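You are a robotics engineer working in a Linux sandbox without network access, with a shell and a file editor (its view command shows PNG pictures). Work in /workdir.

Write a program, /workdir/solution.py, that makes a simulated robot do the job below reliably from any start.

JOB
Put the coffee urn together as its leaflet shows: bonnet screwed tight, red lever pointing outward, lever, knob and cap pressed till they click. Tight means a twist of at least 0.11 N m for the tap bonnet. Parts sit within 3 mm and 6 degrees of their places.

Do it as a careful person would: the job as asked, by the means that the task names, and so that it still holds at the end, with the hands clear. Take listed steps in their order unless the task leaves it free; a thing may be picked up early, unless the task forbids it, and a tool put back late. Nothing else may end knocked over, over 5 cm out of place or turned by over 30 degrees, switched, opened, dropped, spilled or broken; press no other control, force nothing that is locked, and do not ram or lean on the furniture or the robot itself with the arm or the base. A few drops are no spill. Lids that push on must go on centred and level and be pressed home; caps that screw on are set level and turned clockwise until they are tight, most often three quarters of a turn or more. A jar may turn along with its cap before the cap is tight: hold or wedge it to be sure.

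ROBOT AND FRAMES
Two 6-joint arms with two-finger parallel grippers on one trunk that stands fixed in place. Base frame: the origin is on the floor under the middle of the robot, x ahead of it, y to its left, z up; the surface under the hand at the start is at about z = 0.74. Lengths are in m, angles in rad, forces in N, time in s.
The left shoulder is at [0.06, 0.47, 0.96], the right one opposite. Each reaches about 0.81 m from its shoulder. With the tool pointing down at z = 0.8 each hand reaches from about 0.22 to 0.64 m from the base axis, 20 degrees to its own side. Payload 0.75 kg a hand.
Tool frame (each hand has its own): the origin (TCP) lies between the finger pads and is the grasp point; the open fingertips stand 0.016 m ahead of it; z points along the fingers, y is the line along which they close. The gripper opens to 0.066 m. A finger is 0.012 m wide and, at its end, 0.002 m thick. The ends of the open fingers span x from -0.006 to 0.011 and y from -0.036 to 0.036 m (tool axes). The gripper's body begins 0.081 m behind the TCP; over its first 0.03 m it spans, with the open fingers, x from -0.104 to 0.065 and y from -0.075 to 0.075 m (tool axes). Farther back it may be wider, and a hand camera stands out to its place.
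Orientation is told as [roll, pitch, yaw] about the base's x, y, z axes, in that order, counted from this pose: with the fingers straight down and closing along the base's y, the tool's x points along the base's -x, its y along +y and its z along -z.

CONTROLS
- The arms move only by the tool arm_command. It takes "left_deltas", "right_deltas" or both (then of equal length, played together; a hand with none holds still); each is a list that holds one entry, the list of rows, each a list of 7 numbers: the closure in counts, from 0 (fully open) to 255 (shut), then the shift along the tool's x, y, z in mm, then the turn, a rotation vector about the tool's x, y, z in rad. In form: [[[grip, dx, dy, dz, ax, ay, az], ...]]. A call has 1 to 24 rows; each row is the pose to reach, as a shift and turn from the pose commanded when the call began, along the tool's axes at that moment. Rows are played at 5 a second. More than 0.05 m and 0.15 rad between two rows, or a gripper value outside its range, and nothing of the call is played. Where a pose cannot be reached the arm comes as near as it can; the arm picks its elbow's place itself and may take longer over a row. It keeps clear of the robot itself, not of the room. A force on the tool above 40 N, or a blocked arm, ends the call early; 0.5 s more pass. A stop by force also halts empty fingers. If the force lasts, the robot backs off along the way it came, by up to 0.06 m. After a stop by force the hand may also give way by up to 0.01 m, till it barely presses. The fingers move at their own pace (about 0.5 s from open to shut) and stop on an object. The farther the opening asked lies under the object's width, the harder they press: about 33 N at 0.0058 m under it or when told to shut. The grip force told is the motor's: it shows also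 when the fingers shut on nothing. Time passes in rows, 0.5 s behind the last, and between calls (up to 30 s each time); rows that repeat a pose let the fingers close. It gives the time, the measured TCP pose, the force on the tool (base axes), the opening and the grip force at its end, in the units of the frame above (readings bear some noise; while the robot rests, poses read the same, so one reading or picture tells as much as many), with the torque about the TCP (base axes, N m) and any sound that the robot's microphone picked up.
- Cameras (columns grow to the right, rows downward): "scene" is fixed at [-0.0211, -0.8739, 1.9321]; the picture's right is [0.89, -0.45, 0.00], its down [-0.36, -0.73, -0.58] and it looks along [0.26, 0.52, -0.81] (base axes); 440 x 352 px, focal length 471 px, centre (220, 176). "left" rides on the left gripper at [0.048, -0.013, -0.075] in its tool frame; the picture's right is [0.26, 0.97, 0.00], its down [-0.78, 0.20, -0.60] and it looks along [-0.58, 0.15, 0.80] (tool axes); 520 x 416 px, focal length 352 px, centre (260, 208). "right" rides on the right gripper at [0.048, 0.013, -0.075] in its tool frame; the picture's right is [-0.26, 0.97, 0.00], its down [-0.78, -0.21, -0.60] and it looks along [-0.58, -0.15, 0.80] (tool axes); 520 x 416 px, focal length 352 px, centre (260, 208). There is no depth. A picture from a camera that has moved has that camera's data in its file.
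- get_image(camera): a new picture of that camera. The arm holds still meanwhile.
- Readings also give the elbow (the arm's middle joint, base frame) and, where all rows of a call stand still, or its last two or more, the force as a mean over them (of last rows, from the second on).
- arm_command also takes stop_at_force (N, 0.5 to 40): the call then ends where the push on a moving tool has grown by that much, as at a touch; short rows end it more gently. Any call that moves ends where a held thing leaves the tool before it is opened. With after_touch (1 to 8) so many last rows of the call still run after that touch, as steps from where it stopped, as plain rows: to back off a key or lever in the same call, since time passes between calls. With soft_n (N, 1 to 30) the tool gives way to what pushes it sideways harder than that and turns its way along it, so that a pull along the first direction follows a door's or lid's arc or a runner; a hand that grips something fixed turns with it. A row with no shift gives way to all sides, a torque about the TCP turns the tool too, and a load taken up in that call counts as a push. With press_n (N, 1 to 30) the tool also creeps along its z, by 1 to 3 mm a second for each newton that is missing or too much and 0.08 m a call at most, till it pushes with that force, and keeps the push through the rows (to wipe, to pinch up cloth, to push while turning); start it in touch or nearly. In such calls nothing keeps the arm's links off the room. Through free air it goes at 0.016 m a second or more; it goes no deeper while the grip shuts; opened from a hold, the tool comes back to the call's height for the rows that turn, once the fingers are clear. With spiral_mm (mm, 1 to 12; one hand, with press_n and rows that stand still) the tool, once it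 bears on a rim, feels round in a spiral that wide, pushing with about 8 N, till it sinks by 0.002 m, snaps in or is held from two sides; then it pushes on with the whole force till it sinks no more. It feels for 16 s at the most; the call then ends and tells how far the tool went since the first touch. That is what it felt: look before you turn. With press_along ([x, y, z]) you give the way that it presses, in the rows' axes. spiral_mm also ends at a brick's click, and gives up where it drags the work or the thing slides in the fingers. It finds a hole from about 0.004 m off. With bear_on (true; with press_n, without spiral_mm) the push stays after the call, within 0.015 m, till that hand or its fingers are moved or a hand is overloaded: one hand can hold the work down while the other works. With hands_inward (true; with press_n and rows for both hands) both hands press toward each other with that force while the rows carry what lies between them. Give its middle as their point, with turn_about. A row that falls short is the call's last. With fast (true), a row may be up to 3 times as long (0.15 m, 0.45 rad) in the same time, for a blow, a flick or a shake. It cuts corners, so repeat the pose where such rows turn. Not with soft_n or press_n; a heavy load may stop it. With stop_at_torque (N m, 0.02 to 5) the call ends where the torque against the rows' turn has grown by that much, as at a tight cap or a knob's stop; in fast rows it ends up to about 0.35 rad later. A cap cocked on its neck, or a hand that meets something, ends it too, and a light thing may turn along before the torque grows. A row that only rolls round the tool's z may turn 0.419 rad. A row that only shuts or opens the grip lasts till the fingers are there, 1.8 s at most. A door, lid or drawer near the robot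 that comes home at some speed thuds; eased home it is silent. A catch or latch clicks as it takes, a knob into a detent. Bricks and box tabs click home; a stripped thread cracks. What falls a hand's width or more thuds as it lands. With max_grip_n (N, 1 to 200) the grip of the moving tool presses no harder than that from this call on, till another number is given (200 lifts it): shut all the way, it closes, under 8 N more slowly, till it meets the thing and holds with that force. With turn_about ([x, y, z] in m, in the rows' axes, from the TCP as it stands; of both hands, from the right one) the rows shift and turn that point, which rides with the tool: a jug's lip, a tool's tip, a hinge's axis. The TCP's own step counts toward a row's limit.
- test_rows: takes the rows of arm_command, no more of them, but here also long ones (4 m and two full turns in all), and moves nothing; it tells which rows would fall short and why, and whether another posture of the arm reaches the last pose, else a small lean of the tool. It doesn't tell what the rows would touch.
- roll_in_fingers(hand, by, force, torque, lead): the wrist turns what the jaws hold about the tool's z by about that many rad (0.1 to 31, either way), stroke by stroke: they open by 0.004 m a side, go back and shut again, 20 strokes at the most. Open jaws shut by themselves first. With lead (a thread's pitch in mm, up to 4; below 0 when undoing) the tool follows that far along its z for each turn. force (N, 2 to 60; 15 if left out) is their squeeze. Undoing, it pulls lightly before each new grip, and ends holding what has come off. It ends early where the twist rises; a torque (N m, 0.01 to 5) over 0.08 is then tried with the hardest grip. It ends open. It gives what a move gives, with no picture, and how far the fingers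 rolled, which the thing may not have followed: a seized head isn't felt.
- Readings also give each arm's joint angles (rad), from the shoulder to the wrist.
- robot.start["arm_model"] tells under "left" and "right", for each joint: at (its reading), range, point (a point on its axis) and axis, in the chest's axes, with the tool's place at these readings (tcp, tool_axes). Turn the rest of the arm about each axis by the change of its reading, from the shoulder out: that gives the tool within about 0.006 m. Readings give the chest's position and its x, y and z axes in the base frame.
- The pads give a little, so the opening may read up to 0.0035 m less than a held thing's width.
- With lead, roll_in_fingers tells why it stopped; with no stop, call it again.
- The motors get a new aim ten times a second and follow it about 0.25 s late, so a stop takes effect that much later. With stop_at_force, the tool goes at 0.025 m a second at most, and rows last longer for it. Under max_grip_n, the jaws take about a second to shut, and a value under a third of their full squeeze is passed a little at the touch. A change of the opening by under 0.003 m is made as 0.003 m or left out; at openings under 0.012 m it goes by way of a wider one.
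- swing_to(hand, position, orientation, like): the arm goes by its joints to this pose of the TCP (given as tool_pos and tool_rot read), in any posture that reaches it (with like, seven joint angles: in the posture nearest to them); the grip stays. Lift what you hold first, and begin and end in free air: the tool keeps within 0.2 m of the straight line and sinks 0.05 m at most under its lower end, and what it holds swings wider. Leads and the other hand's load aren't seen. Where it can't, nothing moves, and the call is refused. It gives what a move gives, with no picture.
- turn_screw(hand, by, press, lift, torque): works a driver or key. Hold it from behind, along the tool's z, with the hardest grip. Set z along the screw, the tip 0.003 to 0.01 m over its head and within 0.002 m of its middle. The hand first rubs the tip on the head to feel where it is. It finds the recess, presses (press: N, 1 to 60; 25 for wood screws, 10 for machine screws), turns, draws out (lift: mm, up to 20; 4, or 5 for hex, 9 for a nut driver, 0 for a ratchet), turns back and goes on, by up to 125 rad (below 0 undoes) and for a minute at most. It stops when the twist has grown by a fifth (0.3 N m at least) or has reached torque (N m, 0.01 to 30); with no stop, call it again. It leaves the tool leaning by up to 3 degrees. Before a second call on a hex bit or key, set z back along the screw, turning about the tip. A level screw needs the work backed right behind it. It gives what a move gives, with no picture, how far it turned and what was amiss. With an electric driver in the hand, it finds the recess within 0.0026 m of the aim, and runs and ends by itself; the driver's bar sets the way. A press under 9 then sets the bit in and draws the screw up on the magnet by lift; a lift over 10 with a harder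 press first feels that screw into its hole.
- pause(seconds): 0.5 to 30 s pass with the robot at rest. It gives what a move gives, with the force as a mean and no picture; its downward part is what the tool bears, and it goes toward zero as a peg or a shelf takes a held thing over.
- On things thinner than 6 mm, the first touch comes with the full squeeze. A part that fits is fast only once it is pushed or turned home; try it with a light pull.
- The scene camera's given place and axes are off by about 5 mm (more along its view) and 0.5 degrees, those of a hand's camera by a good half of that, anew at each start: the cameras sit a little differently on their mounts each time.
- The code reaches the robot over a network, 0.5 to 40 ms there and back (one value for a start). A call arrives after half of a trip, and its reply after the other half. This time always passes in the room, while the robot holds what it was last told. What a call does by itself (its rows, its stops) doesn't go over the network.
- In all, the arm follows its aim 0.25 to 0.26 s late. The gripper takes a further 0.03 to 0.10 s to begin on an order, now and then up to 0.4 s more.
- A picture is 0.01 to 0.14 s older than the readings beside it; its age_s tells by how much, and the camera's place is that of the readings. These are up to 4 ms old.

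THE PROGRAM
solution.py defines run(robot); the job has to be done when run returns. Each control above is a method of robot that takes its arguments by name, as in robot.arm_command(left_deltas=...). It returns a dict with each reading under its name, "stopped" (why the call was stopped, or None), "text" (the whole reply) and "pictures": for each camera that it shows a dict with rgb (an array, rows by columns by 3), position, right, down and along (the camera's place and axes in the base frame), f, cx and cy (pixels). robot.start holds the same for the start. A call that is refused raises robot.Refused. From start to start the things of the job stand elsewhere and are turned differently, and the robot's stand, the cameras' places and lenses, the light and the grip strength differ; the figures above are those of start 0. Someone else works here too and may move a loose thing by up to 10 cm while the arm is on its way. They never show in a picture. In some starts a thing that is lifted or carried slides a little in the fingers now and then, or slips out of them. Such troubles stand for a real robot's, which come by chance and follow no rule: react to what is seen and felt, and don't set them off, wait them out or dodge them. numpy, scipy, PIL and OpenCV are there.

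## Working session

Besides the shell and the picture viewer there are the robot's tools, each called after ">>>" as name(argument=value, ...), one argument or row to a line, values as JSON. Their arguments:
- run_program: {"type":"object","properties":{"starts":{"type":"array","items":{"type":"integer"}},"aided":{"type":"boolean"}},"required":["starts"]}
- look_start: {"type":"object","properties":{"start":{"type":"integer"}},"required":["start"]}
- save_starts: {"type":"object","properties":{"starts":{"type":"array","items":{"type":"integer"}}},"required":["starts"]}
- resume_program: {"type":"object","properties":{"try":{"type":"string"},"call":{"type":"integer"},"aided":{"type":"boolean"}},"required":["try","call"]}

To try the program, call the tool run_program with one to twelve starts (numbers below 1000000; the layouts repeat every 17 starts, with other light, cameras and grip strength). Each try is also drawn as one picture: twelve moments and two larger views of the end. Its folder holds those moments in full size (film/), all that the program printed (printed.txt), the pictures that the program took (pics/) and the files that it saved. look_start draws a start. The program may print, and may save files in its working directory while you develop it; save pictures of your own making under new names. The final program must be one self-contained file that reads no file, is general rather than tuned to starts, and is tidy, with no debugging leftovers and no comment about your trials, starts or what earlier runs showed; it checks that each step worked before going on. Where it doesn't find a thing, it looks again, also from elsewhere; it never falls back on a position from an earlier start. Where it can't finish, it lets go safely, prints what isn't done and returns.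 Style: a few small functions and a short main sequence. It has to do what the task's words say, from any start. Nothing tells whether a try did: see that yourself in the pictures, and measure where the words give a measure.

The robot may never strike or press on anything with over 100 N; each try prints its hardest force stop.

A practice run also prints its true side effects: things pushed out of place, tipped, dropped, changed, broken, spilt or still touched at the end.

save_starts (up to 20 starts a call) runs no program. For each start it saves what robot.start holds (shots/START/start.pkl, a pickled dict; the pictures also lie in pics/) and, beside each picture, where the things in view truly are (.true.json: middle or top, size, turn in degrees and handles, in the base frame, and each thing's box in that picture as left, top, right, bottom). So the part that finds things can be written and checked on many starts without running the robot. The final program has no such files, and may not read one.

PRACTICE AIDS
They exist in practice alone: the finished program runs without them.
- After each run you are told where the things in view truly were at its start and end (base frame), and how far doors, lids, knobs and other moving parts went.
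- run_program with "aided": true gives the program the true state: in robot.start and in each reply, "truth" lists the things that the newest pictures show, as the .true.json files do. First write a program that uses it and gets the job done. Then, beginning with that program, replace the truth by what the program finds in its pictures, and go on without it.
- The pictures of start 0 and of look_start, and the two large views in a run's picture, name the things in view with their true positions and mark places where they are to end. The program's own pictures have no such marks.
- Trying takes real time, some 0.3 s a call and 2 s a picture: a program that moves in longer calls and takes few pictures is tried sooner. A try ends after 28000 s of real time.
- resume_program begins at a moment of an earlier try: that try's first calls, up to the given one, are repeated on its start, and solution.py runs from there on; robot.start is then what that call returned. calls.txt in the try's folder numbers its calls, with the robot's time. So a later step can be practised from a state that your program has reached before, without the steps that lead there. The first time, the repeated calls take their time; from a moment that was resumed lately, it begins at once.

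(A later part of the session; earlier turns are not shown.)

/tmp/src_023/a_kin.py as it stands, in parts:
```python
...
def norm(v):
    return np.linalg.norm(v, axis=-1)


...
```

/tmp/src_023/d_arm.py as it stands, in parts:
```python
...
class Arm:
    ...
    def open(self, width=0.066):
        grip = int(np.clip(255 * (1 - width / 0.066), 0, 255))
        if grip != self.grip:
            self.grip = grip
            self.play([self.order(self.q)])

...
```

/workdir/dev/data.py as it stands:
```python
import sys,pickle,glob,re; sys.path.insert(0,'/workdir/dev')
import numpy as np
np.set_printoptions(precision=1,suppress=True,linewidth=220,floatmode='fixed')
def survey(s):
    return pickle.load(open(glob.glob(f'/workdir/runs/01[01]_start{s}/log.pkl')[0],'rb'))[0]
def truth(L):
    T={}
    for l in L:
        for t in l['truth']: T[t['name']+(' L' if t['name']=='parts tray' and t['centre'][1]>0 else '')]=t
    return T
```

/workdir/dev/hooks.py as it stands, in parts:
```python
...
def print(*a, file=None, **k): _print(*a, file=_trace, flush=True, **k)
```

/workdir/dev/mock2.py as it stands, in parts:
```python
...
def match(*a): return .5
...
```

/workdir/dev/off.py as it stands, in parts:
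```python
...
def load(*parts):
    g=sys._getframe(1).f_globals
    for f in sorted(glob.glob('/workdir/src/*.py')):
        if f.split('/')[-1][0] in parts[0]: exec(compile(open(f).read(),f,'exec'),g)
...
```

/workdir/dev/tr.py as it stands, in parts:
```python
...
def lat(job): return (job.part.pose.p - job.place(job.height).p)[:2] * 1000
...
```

```bash
cd /workdir; for s in 124 125 126 127 128 129 130 131; do echo "## $s"; grep -E "INSPECT|TAMP|AGAIN|MOVED|^[a-z]+:|STOCK|TEXT" runs/027_start$s/trace.txt | sed -e 's/ urn \[.*//' -e 's/INSPECT//' | cut -c1-150 | grep -vE "^ +(plunger|spring|tube|pump|basket|spreader) True 0\.[0-4]"; done
```

```text
## 124
STOCK t55/97 12:27:51 missing [] []
  bonnet True 0.14 d[-0.1 -0.1 -0.4] lean 0.7 yaw 0 fast True TRUE v70 d[-0.9 -0.7  0.2] tilt 0 yaw -121
  TEXT 655.7 None ['heard: snap']
  lever True 0.32 d[-0.1  1.0 -0.1] lean 0.4 yaw 2 fast True TRUE v80 d[0.1 0.5 0.1] tilt 0 yaw 2
  seal True 0.37 d[-0.3  0.6  0.8] lean 0.7 yaw -0 fast False TRUE v91 d[0.0 1.4 2.8] tilt 6 yaw -51
  tube True 0.66 d[ 0.1  0.3 -2.0] lean 0.5 yaw -0 fast False TRUE v100 d[-0.9  0.3 -0.0] tilt 0 yaw 107
  TEXT 908.1 None ['heard: snap']
  cap True 0.24 d[0.2 0.3 0.6] lean 0.3 yaw -0 fast True TRUE v109 d[-0.9  0.3 -0.5] tilt 0 yaw -119
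  pump True 0.54 d[-0.0  0.3  1.6] lean 0.5 yaw -0 fast False TRUE v117 d[-1.3  1.0  0.1] tilt 0 yaw -8
  lid True 0.25 d[ 0.7 -0.0 -0.2] lean 0.6 yaw -0 fast False TRUE v145 d[-0.3  0.0  1.3] tilt 0 yaw -163
  TEXT 1278.0 None ['heard: snap']
  knob True 0.15 d[ 0.0 -0.3 -0.4] lean 0.0 yaw 0 fast True TRUE v154 d[ 0.8 -0.9  0.3] tilt 0 yaw -65
## 125
STOCK t54/96 12:27:28 missing [] []
  bonnet True 0.31 d[ 0.3  0.1 -0.9] lean 0.7 yaw 0 fast True TRUE v71 d[-0.5 -0.8  0.2] tilt 0 yaw -83
  TEXT 665.2 None ['heard: snap']
  lever True 0.33 d[-0.2  0.1  0.2] lean 0.1 yaw 2 fast True TRUE v80 d[-0.2 -1.3  0.1] tilt 0 yaw 1
  seal True 0.41 d[-0.2  0.3 -1.2] lean 0.4 yaw 0 fast False TRUE v91 d[1.3 0.2 0.8] tilt 0 yaw 67
  TEXT 915.9 None ['heard: snap']
  cap True 0.54 d[-0.6  0.6 -1.4] lean 0.4 yaw -0 fast True TRUE v109 d[ 1.3  0.2 -0.5] tilt 0 yaw -152
  pump True 0.59 d[-0.1  0.1  1.7] lean 0.4 yaw 0 fast False TRUE v117 d[0.7 0.6 0.1] tilt 0 yaw -151
  lid True 0.25 d[-0.2  0.7  0.3] lean 0.5 yaw -0 fast False TRUE v145 d[-0.3  0.4  1.3] tilt 0 yaw -31
knob: the knob does not go in
STOCK t1432/1476 12:56:07 missing [] []
  TEXT 1569.4 None ['heard: snap']
  knob True 0.38 d[ 0.4 -0.2 -1.0] lean 0.7 yaw -0 fast True TRUE v187 d[ 2.0 -1.3  0.3] tilt 0 yaw 128
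## 126
STOCK t56/98 12:27:40 missing [] []
  bonnet True 0.25 d[-0.2 -0.4 -0.6] lean 1.1 yaw -0 fast True TRUE v70 d[-0.5  0.5  0.2] tilt 0 yaw -61
  TEXT 684.2 None ['heard: snap']
  lever True 0.49 d[-0.3  0.0 -0.8] lean 0.3 yaw 3 fast True TRUE v79 d[-0.6  2.3  0.1] tilt 0 yaw 5
  seal True 3.98 d[ 0.6 -1.4  7.6] lean 23.9 yaw -10 fast False TRUE v90 d[0.5 3.1 7.8] tilt 26 yaw -127
 AGAIN
  seal True 0.26 d[-0.3  0.3 -0.6] lean 0.8 yaw -0 fast False TRUE v95 d[-0.4  0.1  0.8] tilt 4 yaw -127
  TEXT 1007.2 None ['heard: snap']
  cap True 0.18 d[0.0 0.1 0.5] lean 0.3 yaw 0 fast True TRUE v113 d[-1.4  0.1 -0.5] tilt 0 yaw 24
  lid True 0.52 d[ 0.8  0.4 -1.3] lean 0.4 yaw -0 fast False TRUE v149 d[-0.1  0.0  1.3] tilt 0 yaw 57
  TEXT 1360.2 None ['heard: snap']
  knob True 0.37 d[ 0.4 -0.1 -1.0] lean 0.5 yaw -0 fast True TRUE v158 d[ 0.9 -0.9  0.3] tilt 0 yaw 137
## 127
STOCK t55/97 12:26:39 missing [] []
  bonnet True 0.22 d[ 0.0  0.0 -0.2] lean 1.3 yaw -0 fast True TRUE v74 d[-0.8  0.7  0.2] tilt 0 yaw 73
  TEXT 801.2 None ['heard: snap']
  lever True 0.40 d[ 0.2 -0.5  1.1] lean 0.9 yaw -1 fast True TRUE v84 d[-0.7 -1.4  0.1] tilt 0 yaw -2
  seal True 0.41 d[-0.2  0.4 -1.1] lean 0.2 yaw -0 fast False TRUE v106 d[0.2 0.5 0.8] tilt 180 yaw 158
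  cap True 0.15 d[ 0.2  0.3 -0.3] lean 0.3 yaw 0 fast False TRUE v125 d[0.2 0.5 1.5] tilt 0 yaw -122
 TAMP
  TEXT 1311.2 None ['heard: snap']
  cap True 0.44 d[ 0.2  0.4 -1.2] lean 0.3 yaw 0 fast True TRUE v131 d[ 0.2  0.5 -0.5] tilt 0 yaw -120
  lid True 3.87 d[ -5.4   1.5 -10.2] lean 1.3 yaw -0 fast False TRUE v168 d[ 1.3 -0.5  1.3] tilt 0 yaw 76
 AGAIN
  lid True 2.07 d[ 5.6 -1.9  2.0] lean 4.9 yaw -0 fast False TRUE v171 d[ 5.9 -2.5  6.3] tilt 6 yaw 76
 AGAIN
  lid True 0.64 d[-0.6  0.0 -1.8] lean 0.6 yaw -0 fast False TRUE v174 d[ 0.3 -0.7  1.3] tilt 0 yaw 75
  TEXT 1775.8 None ['heard: snap']
  knob True 0.34 d[ 0.6 -0.2 -0.8] lean 0.3 yaw 0 fast True TRUE v183 d[ 1.5 -1.4  0.3] tilt 0 yaw 8
## 128
STOCK t56/98 12:28:00 missing [] []
  MOVED plunger v69->v70 [-3.0 -5.0  0.0] to [405.0  27.0 819.0] tilt 0
  MOVED bonnet v69->v70 [-4.0 -5.0  0.0] to [404.0  27.0 821.0] tilt 0
  MOVED plunger v70->v71 [-4.0 -5.0  0.0] to [401.0  22.0 819.0] tilt 0
  MOVED bonnet v70->v71 [-3.0 -5.0  0.0] to [401.0  22.0 821.0] tilt 0
  bonnet True 0.72 d[1.7 1.2 0.6] lean 2.8 yaw 0 fast True TRUE v72 d[-1.2  0.5  0.2] tilt 0 yaw 16
  TEXT 724.2 None ['heard: snap']
  lever True 0.11 d[-0.3  0.0  0.1] lean 0.4 yaw -0 fast True TRUE v85 d[-0.9  0.6  0.1] tilt 0 yaw 0
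  seal True 4.95 d[-3.2  1.3  7.3] lean 29.7 yaw 6 fast False TRUE v97 d[0.1 3.7 7.8] tilt 39 yaw 34
 AGAIN
  seal True 0.83 d[-0.3 -0.0  0.7] lean 5.0 yaw 0 fast False TRUE v102 d[1.2 2.0 2.8] tilt 7 yaw 23
  TEXT 1028.5 None ['heard: snap']
  cap True 0.18 d[ 0.1  0.5 -0.2] lean 0.2 yaw -0 fast True TRUE v120 d[ 0.4  0.9 -0.5] tilt 0 yaw -11
  pump True 0.53 d[ 0.2 -0.1  1.6] lean 0.3 yaw -0 fast False TRUE v128 d[0.9 1.1 0.1] tilt 0 yaw -94
  lid True 0.33 d[-0.0  0.3 -1.0] lean 0.1 yaw 0 fast False TRUE v156 d[-0.1  0.9  1.3] tilt 0 yaw 64
  TEXT 1370.3 None ['heard: snap']
  knob True 0.33 d[ 0.4 -0.1 -0.9] lean 0.5 yaw -0 fast True TRUE v165 d[1.1 0.1 0.3] tilt 0 yaw 27
## 129
STOCK t56/98 12:27:03 missing [] []
  bonnet True 0.10 d[ 0.1 -0.2 -0.2] lean 0.5 yaw -0 fast True TRUE v69 d[-1.0 -0.0  0.2] tilt 0 yaw 10
  TEXT 698.6 None ['heard: snap']
  lever True 0.21 d[-0.0 -0.0 -0.0] lean 0.1 yaw -1 fast True TRUE v82 d[-1.0 -1.0  0.1] tilt 0 yaw -1
  seal True 0.36 d[-0.6  0.2 -0.9] lean 0.4 yaw -0 fast False TRUE v94 d[0.0 0.0 0.8] tilt 2 yaw -39
  tube True 0.53 d[-0.4  0.2 -1.5] lean 0.3 yaw -0 fast False TRUE v103 d[-1.0 -1.0 -0.0] tilt 0 yaw 47
  cap True 0.15 d[-0.0  0.2  0.4] lean 0.1 yaw -0 fast False TRUE v112 d[-1.0 -1.0  1.5] tilt 0 yaw -19
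 TAMP
  TEXT 993.9 None ['heard: snap']
  cap True 0.36 d[ 0.2  0.2 -1.0] lean 0.1 yaw 0 fast True TRUE v118 d[ 0.0 -1.0 -0.5] tilt 0 yaw -17
  lid True 0.28 d[-0.2  0.5 -0.6] lean 0.4 yaw -0 fast False TRUE v154 d[-0.0 -1.0  1.3] tilt 0 yaw 60
  TEXT 1368.5 None ['heard: snap']
  knob True 0.37 d[ 0.5 -0.3 -0.9] lean 0.5 yaw -0 fast True TRUE v163 d[ 1.0 -1.0  0.3] tilt 0 yaw -177
## 130
STOCK t57/99 12:27:49 missing [] []
  bonnet True 0.17 d[ 0.3 -0.1 -0.4] lean 0.9 yaw 0 fast True TRUE v69 d[-0.5 -0.3  0.2] tilt 0 yaw 103
  TEXT 707.4 None ['heard: snap']
  lever True 0.13 d[-0.1  0.1  0.4] lean 0.1 yaw 0 fast True TRUE v82 d[-0.0 -0.3  0.1] tilt 0 yaw 1
  seal True 0.38 d[-0.4  0.1 -1.1] lean 0.3 yaw -0 fast False TRUE v94 d[-0.3 -0.7  0.8] tilt 1 yaw -112
  TEXT 933.6 None ['heard: snap']
  cap True 0.17 d[0.1 0.1 0.5] lean 0.3 yaw 0 fast True TRUE v112 d[-0.3 -0.7 -0.5] tilt 0 yaw 54
  pump True 0.55 d[ 0.1 -0.1  1.6] lean 0.2 yaw -0 fast False TRUE v120 d[-0.4 -0.4  0.1] tilt 0 yaw 118
  TEXT 1097.6 stopped in row 6 (right hand): the held thing left the tool; the commanded pose is now the measured one ['stopped in row 6 (right hand):
basket: the basket slipped out of the fingers
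STOCK t1152/1195 12:48:31 missing [] []
  lid True 0.28 d[-0.1  0.3 -0.8] lean 0.1 yaw -0 fast False TRUE v175 d[ 0.5 -0.2  1.3] tilt 0 yaw -74
  TEXT 1515.8 None ['heard: snap']
  knob True 0.38 d[ 0.5 -0.3 -1.0] lean 0.4 yaw 0 fast True TRUE v184 d[ 1.8 -0.9  0.3] tilt 0 yaw 162
## 131
STOCK t55/98 12:27:38 missing [] []
  bonnet True 0.89 d[ 0.3 -0.4 -2.6] lean 0.7 yaw 0 fast True TRUE v75 d[-1.9 -0.7  0.2] tilt 0 yaw 2
 AGAIN
  MOVED plunger v76->v77 [-3.0  5.0  0.0] to [440.0 118.0 819.0] tilt 0
  MOVED spring v76->v77 [-3.0  5.0  0.0] to [440.0 118.0 824.0] tilt 0
  MOVED bonnet v76->v77 [-3.0  6.0  0.0] to [440.0 119.0 821.0] tilt 0
  bonnet True 1.14 d[ 0.7 -0.5 -3.3] lean 2.5 yaw -0 fast True TRUE v79 d[-1.0  1.0  0.2] tilt 0 yaw 3
 AGAIN
  bonnet True 0.99 d[ 0.2 -0.4 -2.9] lean 0.7 yaw 0 fast True TRUE v86 d[-0.9 -0.7  0.2] tilt 0 yaw 2
  TEXT 946.6 None ['heard: snap']
  lever True 0.47 d[-0.1 -0.1 -0.7] lean 0.1 yaw -3 fast True TRUE v99 d[-0.9 -1.2  0.1] tilt 0 yaw -3
  MOVED urn v109->v110 [-9.0 -4.0  0.0] to [539.0  84.0 827.0] tilt 0
  MOVED plunger v109->v110 [-6.0  7.0  0.0] to [437.0 117.0 819.0] tilt 0
  MOVED spring v109->v110 [-6.0  8.0  0.0] to [437.0 117.0 824.0] tilt 0
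  MOVED bonnet v109->v110 [-6.0  7.0  0.0] to [436.0 118.0 821.0] tilt 0
  MOVED lever v109->v110 [-6.0  9.0  0.0] to [420.0 120.0 849.0] tilt 0
  seal True 1.58 d[ 4.5  1.6 -0.0] lean 0.9 yaw 0 fast False TRUE v111 d[ 0.1 -0.6  0.8] tilt 1 yaw -115
 AGAIN
  seal True 0.34 d[-0.3 -0.0 -1.0] lean 0.2 yaw 0 fast False TRUE v115 d[ 0.8 -0.2  0.8] tilt 0 yaw -108
  cap True 0.34 d[-0.1  0.4  0.9] lean 0.4 yaw -0 fast False TRUE v137 d[-0.2 -0.3  1.5] tilt 0 yaw -85
 TAMP
  TEXT 1356.6 None ['heard: snap']
  cap True 0.21 d[0.0 0.2 0.6] lean 0.5 yaw -0 fast True TRUE v143 d[-0.2 -0.3 -0.5] tilt 0 yaw -85
  pump True 0.52 d[-0.2 -0.2  1.6] lean 0.1 yaw -0 fast False TRUE v155 d[-0.7  0.5  0.1] tilt 0 yaw 10
  lid True 0.42 d[ 0.5 -0.5 -1.1] lean 0.2 yaw -0 fast False TRUE v186 d[ 0.4 -1.4  1.3] tilt 0 yaw -107
  TEXT 1832.2 None ['heard: snap']
  knob True 0.39 d[ 0.4 -0.3 -1.0] lean 0.4 yaw 0 fast True TRUE v195 d[ 0.3 -0.4  0.3] tilt 0 yaw 59
```

```bash
cd /workdir/dev; cat /tmp/lev.py; cat rl.py; cat off.py; python3 - <<'E'
import pickle,glob
for d in sorted(glob.glob('/workdir/runs/027_*')):
    L=pickle.load(open(d+'/log.pkl','rb'));seq=[]
    for i,v in enumerate(L['views']):
        for t in v['truth'] or []:
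            if t['name']=='gauge seal' and i>85:
                e=(round(t['centre'][2]*1000),t['tilt'])
                if not seq or seq[-1][1:]!=e: seq.append((i,*e))
    print(d[-3:],seq[-6:])
E
```

```text
import glob,re,sys
name=sys.argv[1]
for d in sorted(sum((glob.glob(f'/workdir/runs/{r}_*') for r in sys.argv[2:]),[])):
    L=[l.rstrip() for l in open(d+'/trace.txt') if '  fit' not in l];on=False;out=[];p=[]
    def flush():
        if p: out.append('P'+'>'.join(f'{a}:{b}' for a,b in ([p[0]]+p[-2:] if len(p)>2 else p)));p.clear()
    for l in L:
        if l.startswith('=='): on=l.split()[1]==name; flush()
        if not on: continue
        m=re.match(r'  push (\w) (\d+) left \[\s*(\S+)\s+(\S+)\s+(\S+)\]',l)
        if m: p.append((m[2],m[5]));continue
        if 'TEXT' in l and 'snap' in l: out.append('SNAP');continue
        flush()
        if l.startswith(' route'): out.append(' '.join(l.split()[1:5]))
        elif l.startswith(' INSPECT'): out.append('I('+l.split()[3]+' '+' '.join(re.findall(r'TRUE v\d+ d(\[.*?\]) tilt (\d+) yaw (\S+)',l)[0])+')')
        elif l.startswith((' TAMP',' AGAIN')): out.append(l.strip())
        elif l.startswith(' grip'): out.append(l.split()[2])
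        elif l.startswith(' engaged'): out.append(l.split()[1])
        elif not l.startswith((' ','==','STOCK')): out.append('!!'+l[:40])
    print(d[-11:],' '.join(out)[:420])
from off import *
load('defg')
class Run:
    def __init__(s,name):
        s.dir=sorted(glob.glob(f'/workdir/runs/{name}*'))[-1];s.L=pickle.load(open(s.dir+'/log.pkl','rb'));s.cache={}
    def arm(s,n):
        a=Arm.__new__(Arm);c=s.L['cal'][n];a.name=n;a.side=1 if n=='left' else -1;a.zero=c['zero'];a.shift=c['shift'];a.mount=Pose(*c['mount']);a.table_colour=c['table_colour'];a.held=None;return a
    def view(s,i):
        if i not in s.cache:
            d=s.L['views'][i];a=s.arm(d['arm']);a.q=d['q'];a.width=d['width']
            v=View(a,dict(d,rgb=cv2.imdecode(d['jpg'],1)));v.truth={NAMES.get(t['name'],t['name']):t for t in d['truth'] or []};v.index=i;s.cache[i]=v
        return s.cache[i]
    def body(s,d):
        b=Body(d['name'],Pose(*d['pose']),{k:Pose(*v) for k,v in d['pieces'].items()});b.covariance=d['cov'];return b
    def fit(s,i):
        f=s.L['fits'][i];return s.view(f['view']),s.body(f['before']),s.body(f['after']),[s.body(o) for o in f['others']],f
    def show(s,i,size=390,which='after',full=False):
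        v,b0,b1,o,f=s.fit(i);b=b1 if which=='after' else b0
        if full or 'urn' in b.pieces: im=cv2.resize(overlay(v,[b],o),(size,size*4//5),interpolation=cv2.INTER_AREA)
        else:
            P=b.edges(v,o)[0];P=P if len(P) else b.pose.p[None];c=(P.max(0)+P.min(0))/2;im=overlay(v,[b],o,c,max(.018,.6*norm(P.max(0)-P.min(0))),size)
        return im,f"{i} {f['tag'][-8:]} {list(b.pieces)[-1]} {f['quality']:.2f}"
    def raw(s,i,size=390): return cv2.resize(gam(s.view(i).rgb)[::-1,::-1],(size,size*4//5),interpolation=cv2.INTER_AREA),f'v{i}'
if __name__=='__main__':
    r=Run(sys.argv[1]);A=sys.argv[2:];size=520 if len(A)<=3 else 390 if len(A)<=8 else 310
    o=[r.raw(int(a[1:]),size) if a[0]=='v' else r.show(int(a[1:]),size,full=True) if a[0]=='F' else r.show(int(a[1:]),size,'before') if a[0]=='b' else r.show(int(a),size) for a in A]
    sheet([x[0] for x in o],'/workdir/view/a.png',min(len(A),1560//size),[x[1] for x in o])
from data import *; from sheet import *
import glob,time
def load(*parts):
    g=sys._getframe(1).f_globals
    for f in sorted(glob.glob('/workdir/src/*.py')):
        if f.split('/')[-1][0] in parts[0]: exec(compile(open(f).read(),f,'exec'),g)
load('abc')
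class FakeArm:
    def __init__(s,name):
        s.name=name;s.side=1 if name=='left' else -1;s.zero=np.zeros(6);s.shift=np.zeros(3);s.mount=nominal_mount(s.side)
    def take(s,r):
        n=s.name;s.read=Pose(r[n+'_tool_pos'],Rotation.from_euler('xyz',r[n+'_tool_rot']).as_matrix()@FINGERS_DOWN);s.q=inverse(s.side,s.read,np.delete(r[n+'_joint angles'],2));s.width=r[n+'_gripper_width']
    def pose_at(s,q): return forward(s.side,q+s.zero)+s.shift
def views_of(L,arm):
    V=[]
    for l in L:
        if l['arm']==arm.name: arm.take(l['r']);V.append(View(arm,l['pic']))
    return V
def dots(im,uv,col=(255,255,0),scale=1,rad=0):
    for u,v in uv:
        if abs(u)<5000 and abs(v)<5000: cv2.circle(im,(int(round((u+.5)*scale-.5)),int(round((v+.5)*scale-.5))),rad,col,-1)

def calibrated(L,n):
    a=FakeArm(n);V=views_of(L,a);calibrate_mount(a,V);calibrate_colour(a,V)
    for v in V: v.place();v.mask_fingers()
    return a,V,calibrate_arm(a,V)
def cached(s):
    import os
    L=survey(s);fn=f'/tmp/cal{s}.pkl';out={}
    if not os.path.exists(fn):
        d={}
        for n in('right','left'):
            a,V,t=calibrated(L,n);d[n]=(a.zero,a.shift,a.mount.p,a.mount.R,a.table_colour,t.p,t.R)
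        pickle.dump(d,open(fn,'wb'))
    for n,d in pickle.load(open(fn,'rb')).items():
        a=FakeArm(n);a.zero,a.shift,a.mount,a.table_colour=d[0],d[1],Pose(d[2],d[3]),d[4];out[n]=(a,views_of(L,a),Pose(d[5],d[6]))
    return out,truth(L)
NAMES={'coffee urn':'urn','tap plunger':'plunger','tap spring':'spring','tap bonnet':'bonnet','tap lever':'lever','gauge seal':'seal','gauge tube':'tube','gauge cap':'cap','pump tube':'pump','grounds basket':'basket','water spreader':'spreader','urn lid':'lid','sight knob':'knob','parts tray':'right tray','parts tray L':'left tray'}
def true_pose(t):
    n=t['name'];R=rot_z(np.radians(t['yaw']-90));p=np.r_[t['centre'][:2],t['foot_top_z'][0]]
    if n=='coffee urn': p=p+R@[-.027,-.026,0]
    if n=='tap lever': p=p+R@[-.0165,0,0]
    if n=='parts tray': R=rot_z(np.radians(t['yaw']+90))
    return Pose(p,R)
def overlay(v,bodies,others=(),centre=None,half=None,size=400,g=.7):
    if centre is None: M=np.array([[-1.,0,519],[0,-1,415]]);wh=(520,416);k=1
    else:
        c=v.pixels(centre);k=size/2/(v.f*half/v.camera.into(centre)[2]);M=np.array([[-k,0,size/2+c[0]*k],[0,-k,size/2+c[1]*k]]);wh=(size,size)
    im=cv2.warpAffine(gam(v.rgb,g),M,wh,flags=cv2.INTER_CUBIC)
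    for b in bodies:
        uv=v.pixels(b.edges(v,[o for o in others if o is not b],3.5)[0]);dots(im,uv[v.shows(uv)]@M[:,:2].T+M[:,2],rad=1)
    return im
124 [(86, 844, 0), (87, 820, 0), (88, 811, 1), (90, 802, 6), (99, 802, 2)]
125 [(86, 846, 0), (87, 819, 1), (88, 812, 1), (90, 800, 0)]
126 [(87, 813, 6), (89, 807, 26), (91, 819, 6), (92, 812, 10), (94, 800, 4), (103, 800, 2)]
127 [(93, 753, 180), (100, 946, 179), (101, 844, 179), (102, 818, 179), (103, 810, 178), (105, 800, 180)]
128 [(94, 813, 7), (96, 807, 39), (98, 819, 12), (99, 810, 10), (101, 802, 7), (110, 801, 3)]
129 [(88, 944, 1), (89, 844, 1), (90, 819, 1), (91, 812, 1), (93, 800, 2), (102, 800, 1)]
130 [(86, 757, 0), (88, 942, 0), (89, 842, 0), (90, 818, 0), (91, 812, 1), (93, 800, 1)]
131 [(106, 845, 1), (107, 819, 1), (108, 812, 1), (109, 813, 1), (110, 800, 1), (114, 800, 0)]
```

```bash
cd /workdir; sed -n '/== seal/,/== tube/p' runs/027_start124/trace.txt | cut -c1-170 | tail -50
```

```text
== seal t669/97 12:38:34
 route right c0.8 tilt 30 None
  fit211 v82 scout pot+handles q0.54 d [-1.3  0.1 -0.4 -0.3 -0.1  0.1]
  expect urn v82 0.54
  fit212 v82 scout gauge q0.60 d [-0.6 -0.6  0.8 -0.0  0.0 -0.0]
  fit213 v83 locate* seal q0.70 d [ 0.3  1.9 -0.1 -0.3  0.1  0.0]
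  fit214 v83 locate* seal q0.71 d [-0.0  0.6  0.2 -2.4  0.6 -0.0]
  expect seal v83 0.70
  fit215 v84 locate* seal q0.67 d [-0.0 -0.0  0.1 -0.3  0.1 -0.0]
  fit216 v84 locate* seal q0.68 d [-0.2 -0.7  0.2 -1.4  0.4  0.0]
  expect seal v84 0.64
 grip w15.7 g4.7
  fit217 v85 watch* pot+handles q0.63 d [11.8  2.2 -5.2  0.3  0.1  0.1]
  fit218 v85 watch* pot+handles q0.65 d [12.0  2.6 -5.0  0.7  0.1 -0.1]
  fit219 v86 check_hold* seal q0.61 d [ 0.0 -0.2  0.5 -0.3  0.2 -0.3]
  fit220 v86 check_hold* seal q0.62 d [-0.5 -0.8  0.9 -0.9  0.6 -0.5]
  hold err [-2.7 -1.0  2.9] lean 1/0 w15.7
  fit221 v87 check_hold* seal q0.58 d [-0.2 -0.2  0.1 -0.4  0.2 -0.5]
  fit222 v87 check_hold* seal q0.59 d [-0.8 -1.0  0.5 -1.0  0.7 -0.2]
  hold err [-3.4 -0.6  2.6] lean 1/0 w15.7
  fit223 v87 glance gauge q0.57 d [ 0.1 -0.1  0.1 -0.0  0.0  0.0]
 lowered r left [ 0.6  0.3 13.6] F [-0.4 -0.1 -1.0]
 engaged h55.6 lat [0.6 0.4]
  fit224 v89 scout pot+handles q0.65 d [ 6.0  1.9 -4.5  0.4 -0.1 -0.1]
  expect urn v89 0.65
  fit225 v89 scout pot q0.71 d [-0.0  0.1  0.0  0.0 -0.0 -0.0]
 lowered l left [ 1.2 -0.3 10.1] F [ 1.6 -1.1  1.2]
  push l 5 left [ 1.2 -0.1 10.2] F [ 2.8 -3.0 10.0] w15.4
  push l 10 left [ 1.2 -0.0 10.2] F [ 5.4 -4.6 16.6] w15.4
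  push r 2 left [ 0.1 -0.2 13.0] F [1.4 1.1 6.8] w10.6
  push r 4 left [-0.1 -0.3 11.8] F [-1.9  0.2  6.8] w10.6
  push r 5 left [-0.2 -0.3 11.0] F [0.4 1.3 9.4] w10.4
  push r 7 left [-0.2 -0.3 10.6] F [ 0.8  1.6 13.4] w10.4
  push r 9 left [-0.2 -0.8 10.1] F [ 2.3  2.3 14.2] w10.4
  push r 11 left [-0.6 -1.6  8.7] F [-0.9  1.8 14.8] w10.4
  push r 12 left [-1.7 -4.4  0.7] F [ 4.0  2.8 14.0] w10.1
  fit226 v91 scout pot+handles q0.54 d [ 0.6 -0.1 -0.6 -0.2 -0.1  0.2]
  expect urn v91 0.54
  fit227 v91 scout gauge q0.60 d [-0.5 -0.5  1.1 -0.0  0.0 -0.0]
  fit228 v91 find_on_urn* seal q0.58 d [ 0.3 -0.7  0.8  0.7 -0.0 -0.3]
  fit229 v91 find_on_urn* seal q0.62 d [ 0.5 -0.3 -1.5  3.7 -2.0 -0.1]
  expect seal v91 0.58
 INSPECT seal True 0.37 d[-0.3  0.6  0.8] lean 0.7 yaw -0 fast False TRUE v91 d[0.0 1.4 2.8] tilt 6 yaw -51 urn [564.0  23.0] -94.0 0
== tube t768/755 12:41:02
```

```bash
cd /workdir/dev; python3 /tmp/lev.py seal 022 023 027 | sed -e 's/route right//g' -e 's/right c[0-9.]* tilt/t/g' | cut -c1-330
```

```text
022_start68 t 20 g3.7 h52.8 P5:9.8>7:2.5>7:0.8 I(0.33 [1.3 0.1 0.8] 1 112)
022_start69 t 30 g4.5 h56.0 P5:9.6>13:1.6>13:0.9 I(0.35 [0.6 0.1 0.8] 1 -98)
022_start71 t 30 g4.0 h56.4 P5:9.8>13:1.3>15:0.9 I(0.22 [ 1.0 -0.0  0.8] 2 126)
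022_start72 t 30 g5.0 h58.2 P5:10.3>23:3.4>25:2.9 I(0.24 [1.6 0.2 0.8] 1 172)
022_start73 t 30 g6.1 h52.0 P5:9.8>12:1.5>13:-0.5 I(0.39 [0.6 0.1 0.8] 1 -53)
022_start74 t 20 g5.4 h46.1 P5:10.1>22:3.7>25:3.6 I(3.33 [-0.3  1.7 10.8] 14 69) AGAIN g5.6 P5:10.1>10:10.1>2:9.7 P2:7.6>15:2.8>17:0.7 I(0.39 [-0.2  0.7  0.8] 6 67)
022_start75 
022_start77 t 30 g5.8 h57.7 P5:9.8>22:1.1>25:-0.0 I(0.34 [0.2 0.5 0.8] 2 21)
023_start70 t 20 g5.5 h57.3 P5:9.4>17:1.2>20:0.5 I(0.26 [0.5 0.8 0.8] 1 -24)
023_start76 t -75 g5.3 t -40 g3.8 t 20 g4.4 h55.9 P5:11.1>14:2.4>17:0.4 I(0.17 [ 1.4 -0.3  0.8] 180 157)
023_start78 t 30 g5.5 h55.8 P5:9.6>20:1.7>23:0.5 I(0.20 [-0.4  0.1  0.8] 1 -39)
023_start79 t 30 g4.1 h47.4 P5:9.8>5:2.6>7:1.0 I(1.01 [0.4 0.5 4.8] 0 -113) AGAIN g4.2 P5:10.3>20:1.1>23:0.6 I(0.24 [ 0.6 -0.5  0.8] 2 -114)
023_start80 t 30 g5.3 h59.2 P5:10.3>10:10.4>2:13.3 P1:11.8>24:3.0>25:2.8 I(0.24 [-0.3 -0.5  0.8] 0 -112)
023_start81 t 30 !!seal: the seal is not where it was t 30 g4.7 h57.3 P5:9.0>19:2.6>16:0.4 I(0.75 [2.2 1.1 1.8] 8 -24)
023_start82 t 20 g4.0 h55.4 P5:10.5>18:2.4>21:0.2 I(0.29 [-0.9  0.1  0.8] 1 111)
023_start83 
023_start84 t 30 g3.7 h59.5 P5:9.8>8:11.2>5:4.1 I(4.82 [5.0 3.0 7.8] 45 157) AGAIN g3.9 h52.1 P5:9.9>19:3.4>19:-5.0 !!seal: the seal slipped out of the finger I(1.29 [-1.3 -0.5  4.8] 4 154) I(1.28 [-1.3 -0.5  4.8] 4 154) AGAIN g3.8 P5:10.0>18:2.6>21:-0.3 I(0.10 [-0.3 -0.5  0.8] 0 158)
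023_start88 t 30 g3.6 h53.6 P5:10.3>17:1.2>20:0.3 I(0.47 [0.0 0.2 0.8] 1 -52)
023_start92 t 40 g3.7 h43.5 P5:9.9>10:9.9>2:0.5 I(3.57 [1.2 3.6 7.8] 22 56) AGAIN g4.9 h57.2 P5:9.9>19:1.7>21:-0.5 I(0.23 [-0.6 -0.0  0.8] 2 53)
023_start94 t 20 g5.3 h57.3 P5:9.6>23:2.9>25:2.4 I(0.29 [0.9 0.7 0.8] 2 21)
27_start124 t 30 g4.7 h55.6 P5:10.2>11:8.7>12:0.7 I(0.37 [0.0 1.4 2.8] 6 -51)
27_start125 t 20 g5.4 h55.4 P5:10.1>13:1.1>16:0.9 I(0.41 [1.3 0.2 0.8] 0 67)
27_start126 t 40 g4.0 h59.4 P5:10.5>2:7.3>2:2.8 P1:1.0 I(3.98 [0.5 3.1 7.8] 26 -127) AGAIN g4.3 h56.8 P5:10.1>14:1.3>15:0.2 I(0.26 [-0.4  0.1  0.8] 4 -127)
27_start127 t -80 g7.1 t 50 g5.5 t 20 g3.6 h54.9 P5:10.8>13:1.3>15:0.8 I(0.41 [0.2 0.5 0.8] 180 158)
27_start128 t 30 g4.6 h58.3 P5:10.2>6:10.7>4:5.5 I(4.95 [0.1 3.7 7.8] 39 34) AGAIN g5.2 h54.7 P5:10.4>13:3.8>15:0.6 I(0.83 [1.2 2.0 2.8] 7 23)
27_start129 t 30 g6.5 h57.6 P5:11.0>21:1.8>23:1.0 I(0.36 [0.0 0.0 0.8] 2 -39)
27_start130 t 30 g5.0 h56.5 P5:11.2>13:1.1>15:0.5 I(0.38 [-0.3 -0.7  0.8] 1 -112)
27_start131 t 30 g5.4 h55.6 P5:10.2>10:10.3>2:9.2 P3:5.8>6:1.1>9:1.0 I(1.58 [ 0.1 -0.6  0.8] 1 -115) AGAIN g5.1 P5:10.2>25:1.1>25:0.8 I(0.34 [ 0.8 -0.2  0.8] 0 -108)
```

```bash
cd /workdir; for s in 126 128; do sed -n '/== seal/,/== tube/p' runs/027_start$s/trace.txt | grep -v "  fit" | grep -v expect | cut -c1-140 | grep -v "push l"; done
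```

```text
== seal t697/98 12:38:33
 route right c1.9 tilt 40 None
 grip w16.5 g4.0
  hold err [-1.1 -1.4  1.8] lean 0/0 w15.0
  hold err [-1.3 -0.8  1.2] lean 1/0 w15.0
 lowered r left [ 1.8 -0.6 17.4] F [ 2.7  1.1 -0.8]
 engaged h59.4 lat [ 2.0 -0.6]
 lowered l left [ 0.4 -1.0 10.5] F [ 5.5 -5.1  4.2]
  push r 2 left [ 0.3 -1.2 16.3] F [-0.9 -1.2  7.8] w10.4
  push r 4 left [ 0.6 -2.6 15.5] F [-1.6 -2.5 10.5] w10.4
  push r 5 left [ 0.8 -7.0 11.9] F [-2.9 -3.4 10.7] w10.4
  push r 3 left [  0.9 -10.9   9.1] F [-8.8 -7.9 11.4] w10.4
  push r 2 left [  1.1 -12.6   7.3] F [-11.8 -10.3  12.1] w10.5
  push r 2 left [  1.0 -13.5   2.8] F [-14.3 -10.6  11.2] w10.4
  push r -0 left [  2.6 -13.3   1.2] F [-13.7 -11.8   9.9] w10.4
  push r 1 left [  4.5 -12.8   1.0] F [-10.7  -9.8  10.7] w10.4
 INSPECT seal True 3.98 d[ 0.6 -1.4  7.6] lean 23.9 yaw -10 fast False TRUE v90 d[0.5 3.1 7.8] tilt 26 yaw -127 urn [558.0 -19.0] -92.0 0
 AGAIN
 grip w15.3 g4.3
  hold err [-0.3 -0.1  1.3] lean 2/6 w15.3
 lowered r left [ 1.8 -1.2 14.7] F [ 1.1  1.0 -0.5]
 engaged h56.8 lat [ 1.9 -1.2]
 lowered l left [ 0.7 -1.8 10.1] F [-0.5 -1.0  2.1]
  push r 2 left [ 1.2 -2.2 13.8] F [ 1.1 -0.7  5.1] w10.4
  push r 3 left [ 0.6 -4.2  9.1] F [-0.9 -0.6  6.7] w10.2
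  push r 0 left [ 1.2 -4.8  8.2] F [-5.3 -4.6  7.5] w10.2
  push r 2 left [ 1.9 -5.0  7.9] F [-8.9 -6.7  9.7] w10.2
  push r 4 left [ 1.8 -5.3  4.7] F [-1.6 -0.9  8.4] w10.2
  push r 2 left [ 1.7 -5.1  3.2] F [-7.1 -4.3  9.8] w10.2
  push r 3 left [ 2.0 -4.5  3.1] F [-5.0 -4.8 10.5] w10.2
  push r 6 left [ 2.2 -3.4  2.9] F [-3.3 -2.1 14.1] w10.2
  push r 9 left [ 2.2 -2.2  2.6] F [ 1.5  2.3 15.3] w10.2
  push r 11 left [ 1.8 -1.4  2.4] F [ 4.4  3.1 18.5] w10.2
  push r 14 left [ 1.0 -0.9  1.3] F [ 6.4  3.4 19.7] w10.4
  push r 15 left [ 0.1 -1.1  0.2] F [ 3.0  4.2 19.2] w10.4
 INSPECT seal True 0.26 d[-0.3  0.3 -0.6] lean 0.8 yaw -0 fast False TRUE v95 d[-0.4  0.1  0.8] tilt 4 yaw -127 urn [558.0 -19.0] -92.0 0
== tube t878/870 12:43:04
== seal t688/734 12:39:44
 route right c1.8 tilt 30 None
 grip w15.3 g4.6
  hold err [-1.6 -1.1  2.5] lean 0/0 w15.3
  hold err [-1.5 -1.1  2.8] lean 1/0 w15.3
 lowered r left [ 0.6  0.0 16.3] F [-3.5 -2.2  0.0]
 engaged h58.3 lat [0.5 0.1]
 lowered l left [ 0.7 -0.6 10.4] F [-2.1  2.8 -0.2]
  push r 2 left [ 0.7 -0.2 15.9] F [0.9 0.1 8.5] w10.5
  push r 3 left [ 1.1 -0.2 15.8] F [-3.9 -2.7 10.5] w10.5
  push r 6 left [ 0.7 -2.9 13.8] F [-0.4 -1.0 11.7] w10.5
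  push r 6 left [ 0.7 -5.7 10.7] F [-5.5 -4.2 13.4] w10.6
  push r 4 left [ 0.4 -9.6  5.5] F [-5.3 -6.9 12.3] w10.5
 INSPECT seal True 4.95 d[-3.2  1.3  7.3] lean 29.7 yaw 6 fast False TRUE v97 d[0.1 3.7 7.8] tilt 39 yaw 34 urn [530.0  -3.0] -101.0 0
 AGAIN
 grip w14.9 g5.2
  hold err [-0.1  1.1  1.5] lean 1/12 w14.9
 lowered r left [ 0.3  0.3 12.7] F [-4.2 -2.0  0.3]
 engaged h54.7 lat [0.3 0.3]
 lowered l left [ 0.1 -1.1 10.5] F [-0.8  0.8  1.7]
  push r 2 left [ 0.3 -0.1 10.9] F [ 0.4 -0.5  6.4] w10.3
  push r 2 left [ 0.5 -0.2 10.8] F [0.4 0.1 7.1] w10.3
  push r 5 left [ 0.1 -1.0  8.8] F [2.5 1.6 7.7] w10.3
  push r 5 left [ 0.0 -1.3  8.6] F [ 0.7  0.5 11.2] w10.2
  push r 8 left [-0.4 -1.1  7.0] F [-0.8  0.3 11.8] w10.2
  push r 8 left [-0.7 -0.9  6.5] F [ 1.4  1.3 15.3] w10.2
  push r 10 left [-0.9 -0.7  5.4] F [ 0.7  1.5 15.9] w10.0
  push r 12 left [-1.2 -0.5  4.5] F [ 0.8  2.3 17.3] w10.0
  push r 13 left [-1.6 -0.3  3.8] F [ 1.8  3.3 18.4] w10.0
  push r 15 left [-2.0 -1.1  0.6] F [ 3.8  3.5 20.1] w10.0
 INSPECT seal True 0.83 d[-0.3 -0.0  0.7] lean 5.0 yaw 0 fast False TRUE v102 d[1.2 2.0 2.8] tilt 7 yaw 23 urn [531.0  -2.0] -100.0 0
== tube t912/903 12:44:06
```

```bash
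cd /workdir/dev; python3 - <<'E'
import glob,re,numpy as np,collections
D=collections.defaultdict(list)
for d in sorted(sum((glob.glob(f'/workdir/runs/{r}_*') for r in ('022','023','027')),[])):
    for l in open(d+'/trace.txt'):
        m=re.match(r' INSPECT (\w+) True (\S+) d\[(.*?)\] lean (\S+) yaw (\S+) fast (\w+) TRUE v\d+ d\[(.*?)\] tilt (\d+) yaw (\S+)',l)
        if m: D[m[1]].append((d[-3:],float(m[2]),np.array(m[3].split(),float),float(m[4]),float(m[5]),m[6],np.array(m[7].split(),float),int(m[8]),float(m[9])))
for n,L in D.items():
    z0=np.median([e[6][2] for e in L]);G=[e for e in L if abs(e[6][2]-z0)<.6]
    z=np.array([e[2][2] for e in G]);lat=np.array([np.linalg.norm(e[2][:2]) for e in G]);le=np.array([e[3] for e in G])
    print(n,len(G),'/',len(L),f'truez {z0:.1f} read z med {np.median(z):.1f} [{z.min():.1f},{np.percentile(z,10):.1f},{np.percentile(z,90):.1f},{z.max():.1f}] lat med {np.median(lat):.1f} max {lat.max():.1f} lean med {np.median(le):.1f} max {le.max():.1f}')
print([(e[0],e[4],e[8],e[5][0]) for e in D['lever']])
E
python3 /tmp/lev.py lever 022 023 027 | grep -E "AGAIN|TAMP" | cut -c1-400
```

```text
plunger 28 / 28 truez 0.5 read z med -0.2 [-1.7,-0.8,0.3,0.8] lat med 0.3 max 0.6 lean med 0.2 max 0.5
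spring 30 / 30 truez 0.3 read z med -0.4 [-2.9,-1.3,0.7,1.4] lat med 0.5 max 1.4 lean med 0.2 max 11.7
bonnet 29 / 33 truez 0.2 read z med -0.3 [-3.3,-1.4,0.3,0.9] lat med 0.3 max 2.1 lean med 0.5 max 2.8
lever 30 / 34 truez 0.1 read z med -0.2 [-1.4,-0.9,0.7,2.1] lat med 0.2 max 1.0 lean med 0.2 max 3.5
seal 24 / 35 truez 0.8 read z med -0.7 [-1.4,-1.1,-0.3,-0.0] lat med 0.4 max 4.8 lean med 0.4 max 0.9
tube 26 / 26 truez 0.0 read z med -1.2 [-2.0,-1.9,-0.7,0.4] lat med 0.4 max 0.7 lean med 0.3 max 0.6
cap 23 / 31 truez -0.5 read z med 0.5 [-1.4,-1.0,1.0,1.2] lat med 0.2 max 0.8 lean med 0.2 max 0.7
pump 26 / 26 truez 0.1 read z med 1.5 [0.2,1.1,1.7,2.5] lat med 0.1 max 0.4 lean med 0.3 max 1.0
basket 26 / 26 truez 0.3 read z med 0.3 [-0.2,-0.1,0.7,1.5] lat med 0.4 max 0.8 lean med 0.4 max 1.0
spreader 26 / 26 truez -0.5 read z med -0.2 [-0.9,-0.6,0.2,0.7] lat med 0.5 max 1.1 lean med 0.5 max 1.0
lid 20 / 28 truez 1.3 read z med -0.5 [-10.2,-1.4,0.4,1.1] lat med 0.6 max 5.6 lean med 0.4 max 1.3
knob 25 / 26 truez 0.3 read z med -0.7 [-1.0,-1.0,0.3,0.3] lat med 0.4 max 0.9 lean med 0.4 max 0.8
[('t68', -2.0, -1.0, 'F'), ('t68', -1.0, -3.0, 'T'), ('t69', -2.0, 0.0, 'F'), ('t69', -0.0, -1.0, 'T'), ('t71', 1.0, 1.0, 'T'), ('t72', -0.0, 0.0, 'T'), ('t73', -1.0, 1.0, 'T'), ('t74', 2.0, 2.0, 'T'), ('t77', -3.0, -3.0, 'F'), ('t77', -4.0, -3.0, 'T'), ('t70', 2.0, 1.0, 'T'), ('t76', -1.0, -2.0, 'F'), ('t76', 3.0, 7.0, 'F'), ('t76', 1.0, -53.0, 'F'), ('t76', -0.0, -53.0, 'T'), ('t78', 1.0, 0.0, 'F'), ('t78', -2.0, -2.0, 'T'), ('t79', -2.0, -2.0, 'T'), ('t80', -3.0, -3.0, 'T'), ('t81', -2.0, -3.0, 'T'), ('t82', 1.0, 0.0, 'T'), ('t84', 1.0, 1.0, 'T'), ('t88', 1.0, 3.0, 'F'), ('t88', 3.0, 4.0, 'T'), ('t92', 1.0, 1.0, 'T'), ('t94', -1.0, 0.0, 'T'), ('124', 2.0, 2.0, 'T'), ('125', 2.0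, 1.0, 'T'), ('126', 3.0, 5.0, 'T'), ('127', -1.0, -2.0, 'T'), ('128', -0.0, 0.0, 'T'), ('129', -1.0, -1.0, 'T'), ('130', 0.0, 1.0, 'T'), ('131', -3.0, -3.0, 'T')]
022_start68 right c2.1 tilt 0 g24.0 right c0.5 tilt 0 g24.4 h94.6 I(0.26 [ 0.9 -1.4  0.1] 6 -1) TAMP SNAP P2:7.8>13:5.6>16:5.5 I(0.21 [-0.1 -1.5  0.1] 0 -3)
022_start69 right c0.5 tilt 10 g30.7 h97.5 P2:2.0>6:1.2>9:0.1 I(0.51 [ 0.0 -0.8 -1.9] 8 0) TAMP SNAP P2:7.8>9:6.8>12:6.1 I(0.25 [ 0.0 -0.8  0.1] 0 -1)
022_start77 right c2.7 tilt -10 g32.8 left c0.4 tilt 10 g33.3 h98.3 P2:2.9>4:2.8>7:0.7 I(0.44 [-0.0 -0.3  0.1] 6 -3) TAMP SNAP P2:9.5>9:5.9>11:6.0 I(0.69 [-0.0 -0.3  0.1] 0 -3)
023_start76 right c2.5 tilt 40 g28.6 h99.5 P2:3.9>4:3.8>7:0.2 I(0.33 [-0.7 -1.4  0.1] 6 -2) TAMP P2:7.9>27:6.8>30:6.4 I(0.54 [ 0.6  2.0 -1.9] 7 7) TAMP P2:8.9>19:8.5>22:9.3 P26:-31.3 I(0.72 [ -7.0 -14.2   0.1] 6 -53) TAMP SNAP P2:7.7>10:6.0>11:6.1 I(0.15 [ -7.2 -13.2   0.1] 0 -53)
023_start78 right c2.1 tilt -10 g29.6 left c0.5 tilt 0 g30.0 h98.5 P2:3.3>7:2.9>10:0.8 I(0.88 [-0.0  0.2 -1.9] 8 0) TAMP SNAP P2:8.4>12:5.8>13:5.3 I(0.30 [-1.0  0.2  0.1] 0 -2)
023_start88 right c2.0 tilt -20 g33.1 right c0.6 tilt 0 g32.6 h98.1 P2:2.2>7:1.3>8:0.8 I(0.76 [ 1.2  2.1 -1.9] 9 3) TAMP SNAP P2:9.1>10:8.5>13:7.3 I(0.52 [-0.0  1.4  0.1] 0 4)
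```

```bash
cd /workdir; sed -n '/== lever/,/== seal/p' runs/027_start126/trace.txt | cut -c1-150; sed -n '/== lid/,/== knob/p' runs/027_start127/trace.txt | cut -c1-150 | sed -n '/engaged/,/AGAIN/p' | head -30
```

```text
== lever t625/98 12:37:07
 route right c0.7 tilt 10 None
  fit146 v72 scout pot+handles q0.59 d [-0.2 -0.1 -0.4  0.0 -0.0 -0.2]
  expect urn v72 0.59
  fit147 v72 scout plunger+bonnet q0.45 d [-0.2  0.0  0.8  0.0 -0.0 -0.0]
  fit148 v73 locate* lever q0.63 d [ 1.6  1.1  0.7  1.8 -4.1  0.1]
  fit149 v73 locate* lever q0.63 d [ 1.6  1.0  0.9  1.7 -4.1  0.1]
  expect lever v73 0.63
  fit150 v74 locate* lever q0.62 d [ 0.6 -0.3  0.2 -0.4 -1.5  0.4]
  fit151 v74 locate* lever q0.62 d [ 0.6 -0.4  0.3 -0.5 -1.5  0.4]
  expect lever v74 0.62
 grip w16.9 g29.3
  fit152 v75 watch* pot+handles q0.65 d [ 7.8 -2.9 -2.0  0.2 -0.3  0.6]
  fit153 v75 watch* pot+handles q0.66 d [ 9.2 -4.1 -2.7  0.2 -0.4  0.8]
  fit154 v76 check_hold* lever q0.40 d [ 0.3 -1.6 -0.5  0.1  0.0  1.2]
  fit155 v76 check_hold* lever q0.39 d [ 1.2 -1.5 -1.8 -0.1  0.6  1.7]
  hold err [-0.2  1.4  0.2] lean 1/4 w16.9
  fit156 v77 check_hold* lever q0.44 d [ 0.0 -0.2 -0.2  0.0 -0.0  0.6]
  fit157 v77 check_hold* lever q0.44 d [ 0.1 -0.1 -0.3  0.1 -0.3  0.6]
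  hold err [-0.3  1.9 -0.1] lean 0/4 w16.9
  fit158 v77 glance plunger+bonnet q0.57 d [-0.9  0.4  0.0 -0.0 -0.0 -0.0]
 lowered r left [ 0.8 -1.3  6.5] F [1.1 1.7 1.3]
 engaged h99.5 lat [ 0.8 -1.3]
  push r 2 left [ 0.8 -1.4  5.5] F [-1.4 -3.3  9.7] w16.9
  push r 4 left [ 1.4 -2.1  5.4] F [ 0.8 -0.8 11.0] w16.9
  TEXT 684.2 None ['heard: snap']
  push r 6 left [ 1.8 -3.0  4.6] F [ 0.6 -0.5 14.1] w16.9
  fit159 v79 scout pot+handles q0.60 d [-0.0 -0.1  0.3  0.0 -0.0 -0.1]
  expect urn v79 0.60
  fit160 v79 scout plunger+bonnet q0.44 d [-0.8  0.0  0.9  0.0 -0.0  0.0]
  fit161 v79 find_on_urn* lever q0.61 d [ 0.3 -0.1 -0.8 -0.1  0.2  2.9]
  fit162 v79 find_on_urn* lever q0.60 d [ 0.5 -0.3 -4.3 -1.2  0.5  3.1]
  expect lever v79 0.61
 INSPECT lever True 0.49 d[-0.3  0.0 -0.8] lean 0.3 yaw 3 fast True TRUE v79 d[-0.6  2.3  0.1] tilt 0 yaw 5 urn [556.0 -19.0] -93.0 0
== seal t697/98 12:38:33
 engaged h171.1 lat [ 1.6 -0.2]
  push l 2 left [1.2 0.1 7.5] F [-0.9  1.2  2.7] w38.4
  push l 3 left [1.2 0.8 4.5] F [ 4.1 -3.6  4.8] w38.4
  push l 2 left [1.4 1.1 4.5] F [ 2.4 -1.4  7.4] w38.2
  push l 5 left [1.7 1.3 4.4] F [ 0.5 -0.5 10.3] w38.2
  push l 5 left [1.8 1.4 4.4] F [ 3.3 -1.8 13.1] w38.2
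  fit475 v168 scout pot+handles q0.31 d [-2.9  4.0  7.3 -0.1 -0.1  0.4]
  expect urn v168 0.31
  fit476 v168 scout pot+pump q0.29 d [-2.4  0.2  4.6 -0.0 -0.0 -0.0]
  fit477 v168 find_on_urn* lid q0.42 d [ 0.8  0.2 -4.2  0.5  1.4 -0.4]
  fit478 v168 find_on_urn* lid q0.71 d [  5.0  -2.7 -13.1   0.6   1.1  -0.0]
  expect lid v168 0.71
 INSPECT lid True 3.87 d[ -5.4   1.5 -10.2] lean 1.3 yaw -0 fast False TRUE v168 d[ 1.3 -0.5  1.3] tilt 0 yaw 76 urn [530.0  34.0] -103.0 0
 AGAIN
 engaged h163.4 lat [ 0.6 -0.5]
  fit481 v171 scout pot+handles q0.52 d [ 3.5 -2.9 -4.7  0.0 -0.1 -0.7]
  expect urn v171 0.52
  fit482 v171 scout pot+pump q0.50 d [ 1.1 -0.7  0.2  0.0  0.0  0.0]
  fit483 v171 find_on_urn* lid q0.47 d [-0.8  0.3 -1.3  0.2  0.4 -0.1]
  fit484 v171 find_on_urn* lid q0.68 d [-5.0  3.1 -1.0  2.6  4.2 -0.1]
  expect lid v171 0.68
 INSPECT lid True 2.07 d[ 5.6 -1.9  2.0] lean 4.9 yaw -0 fast False TRUE v171 d[ 5.9 -2.5  6.3] tilt 6 yaw 76 urn [530.0  34.0] -103.0 0
 AGAIN
 engaged h164.0 lat [ 1.9 -1.6]
  push l 2 left [ 1.6 -1.4  1.3] F [ 4.1 -3.7  9.4] w38.4
  push l 5 left [ 1.9 -1.7  1.3] F [ 1.7 -1.5  8.9] w38.4
  push l 5 left [ 2.0 -1.6  1.4] F [ 5.3 -5.3  9.3] w38.4
  fit487 v174 scout pot+handles q0.53 d [ 1.0 -0.4 -0.5  0.0 -0.1 -0.1]
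  expect urn v174 0.53
  fit488 v174 scout pot+pump q0.50 d [ 0.6 -0.2  0.2  0.0  0.0  0.0]
```

```bash
cd /workdir/dev; python3 rl.py 027_start127 F475 F478 F481
```

```text
(no output)
```

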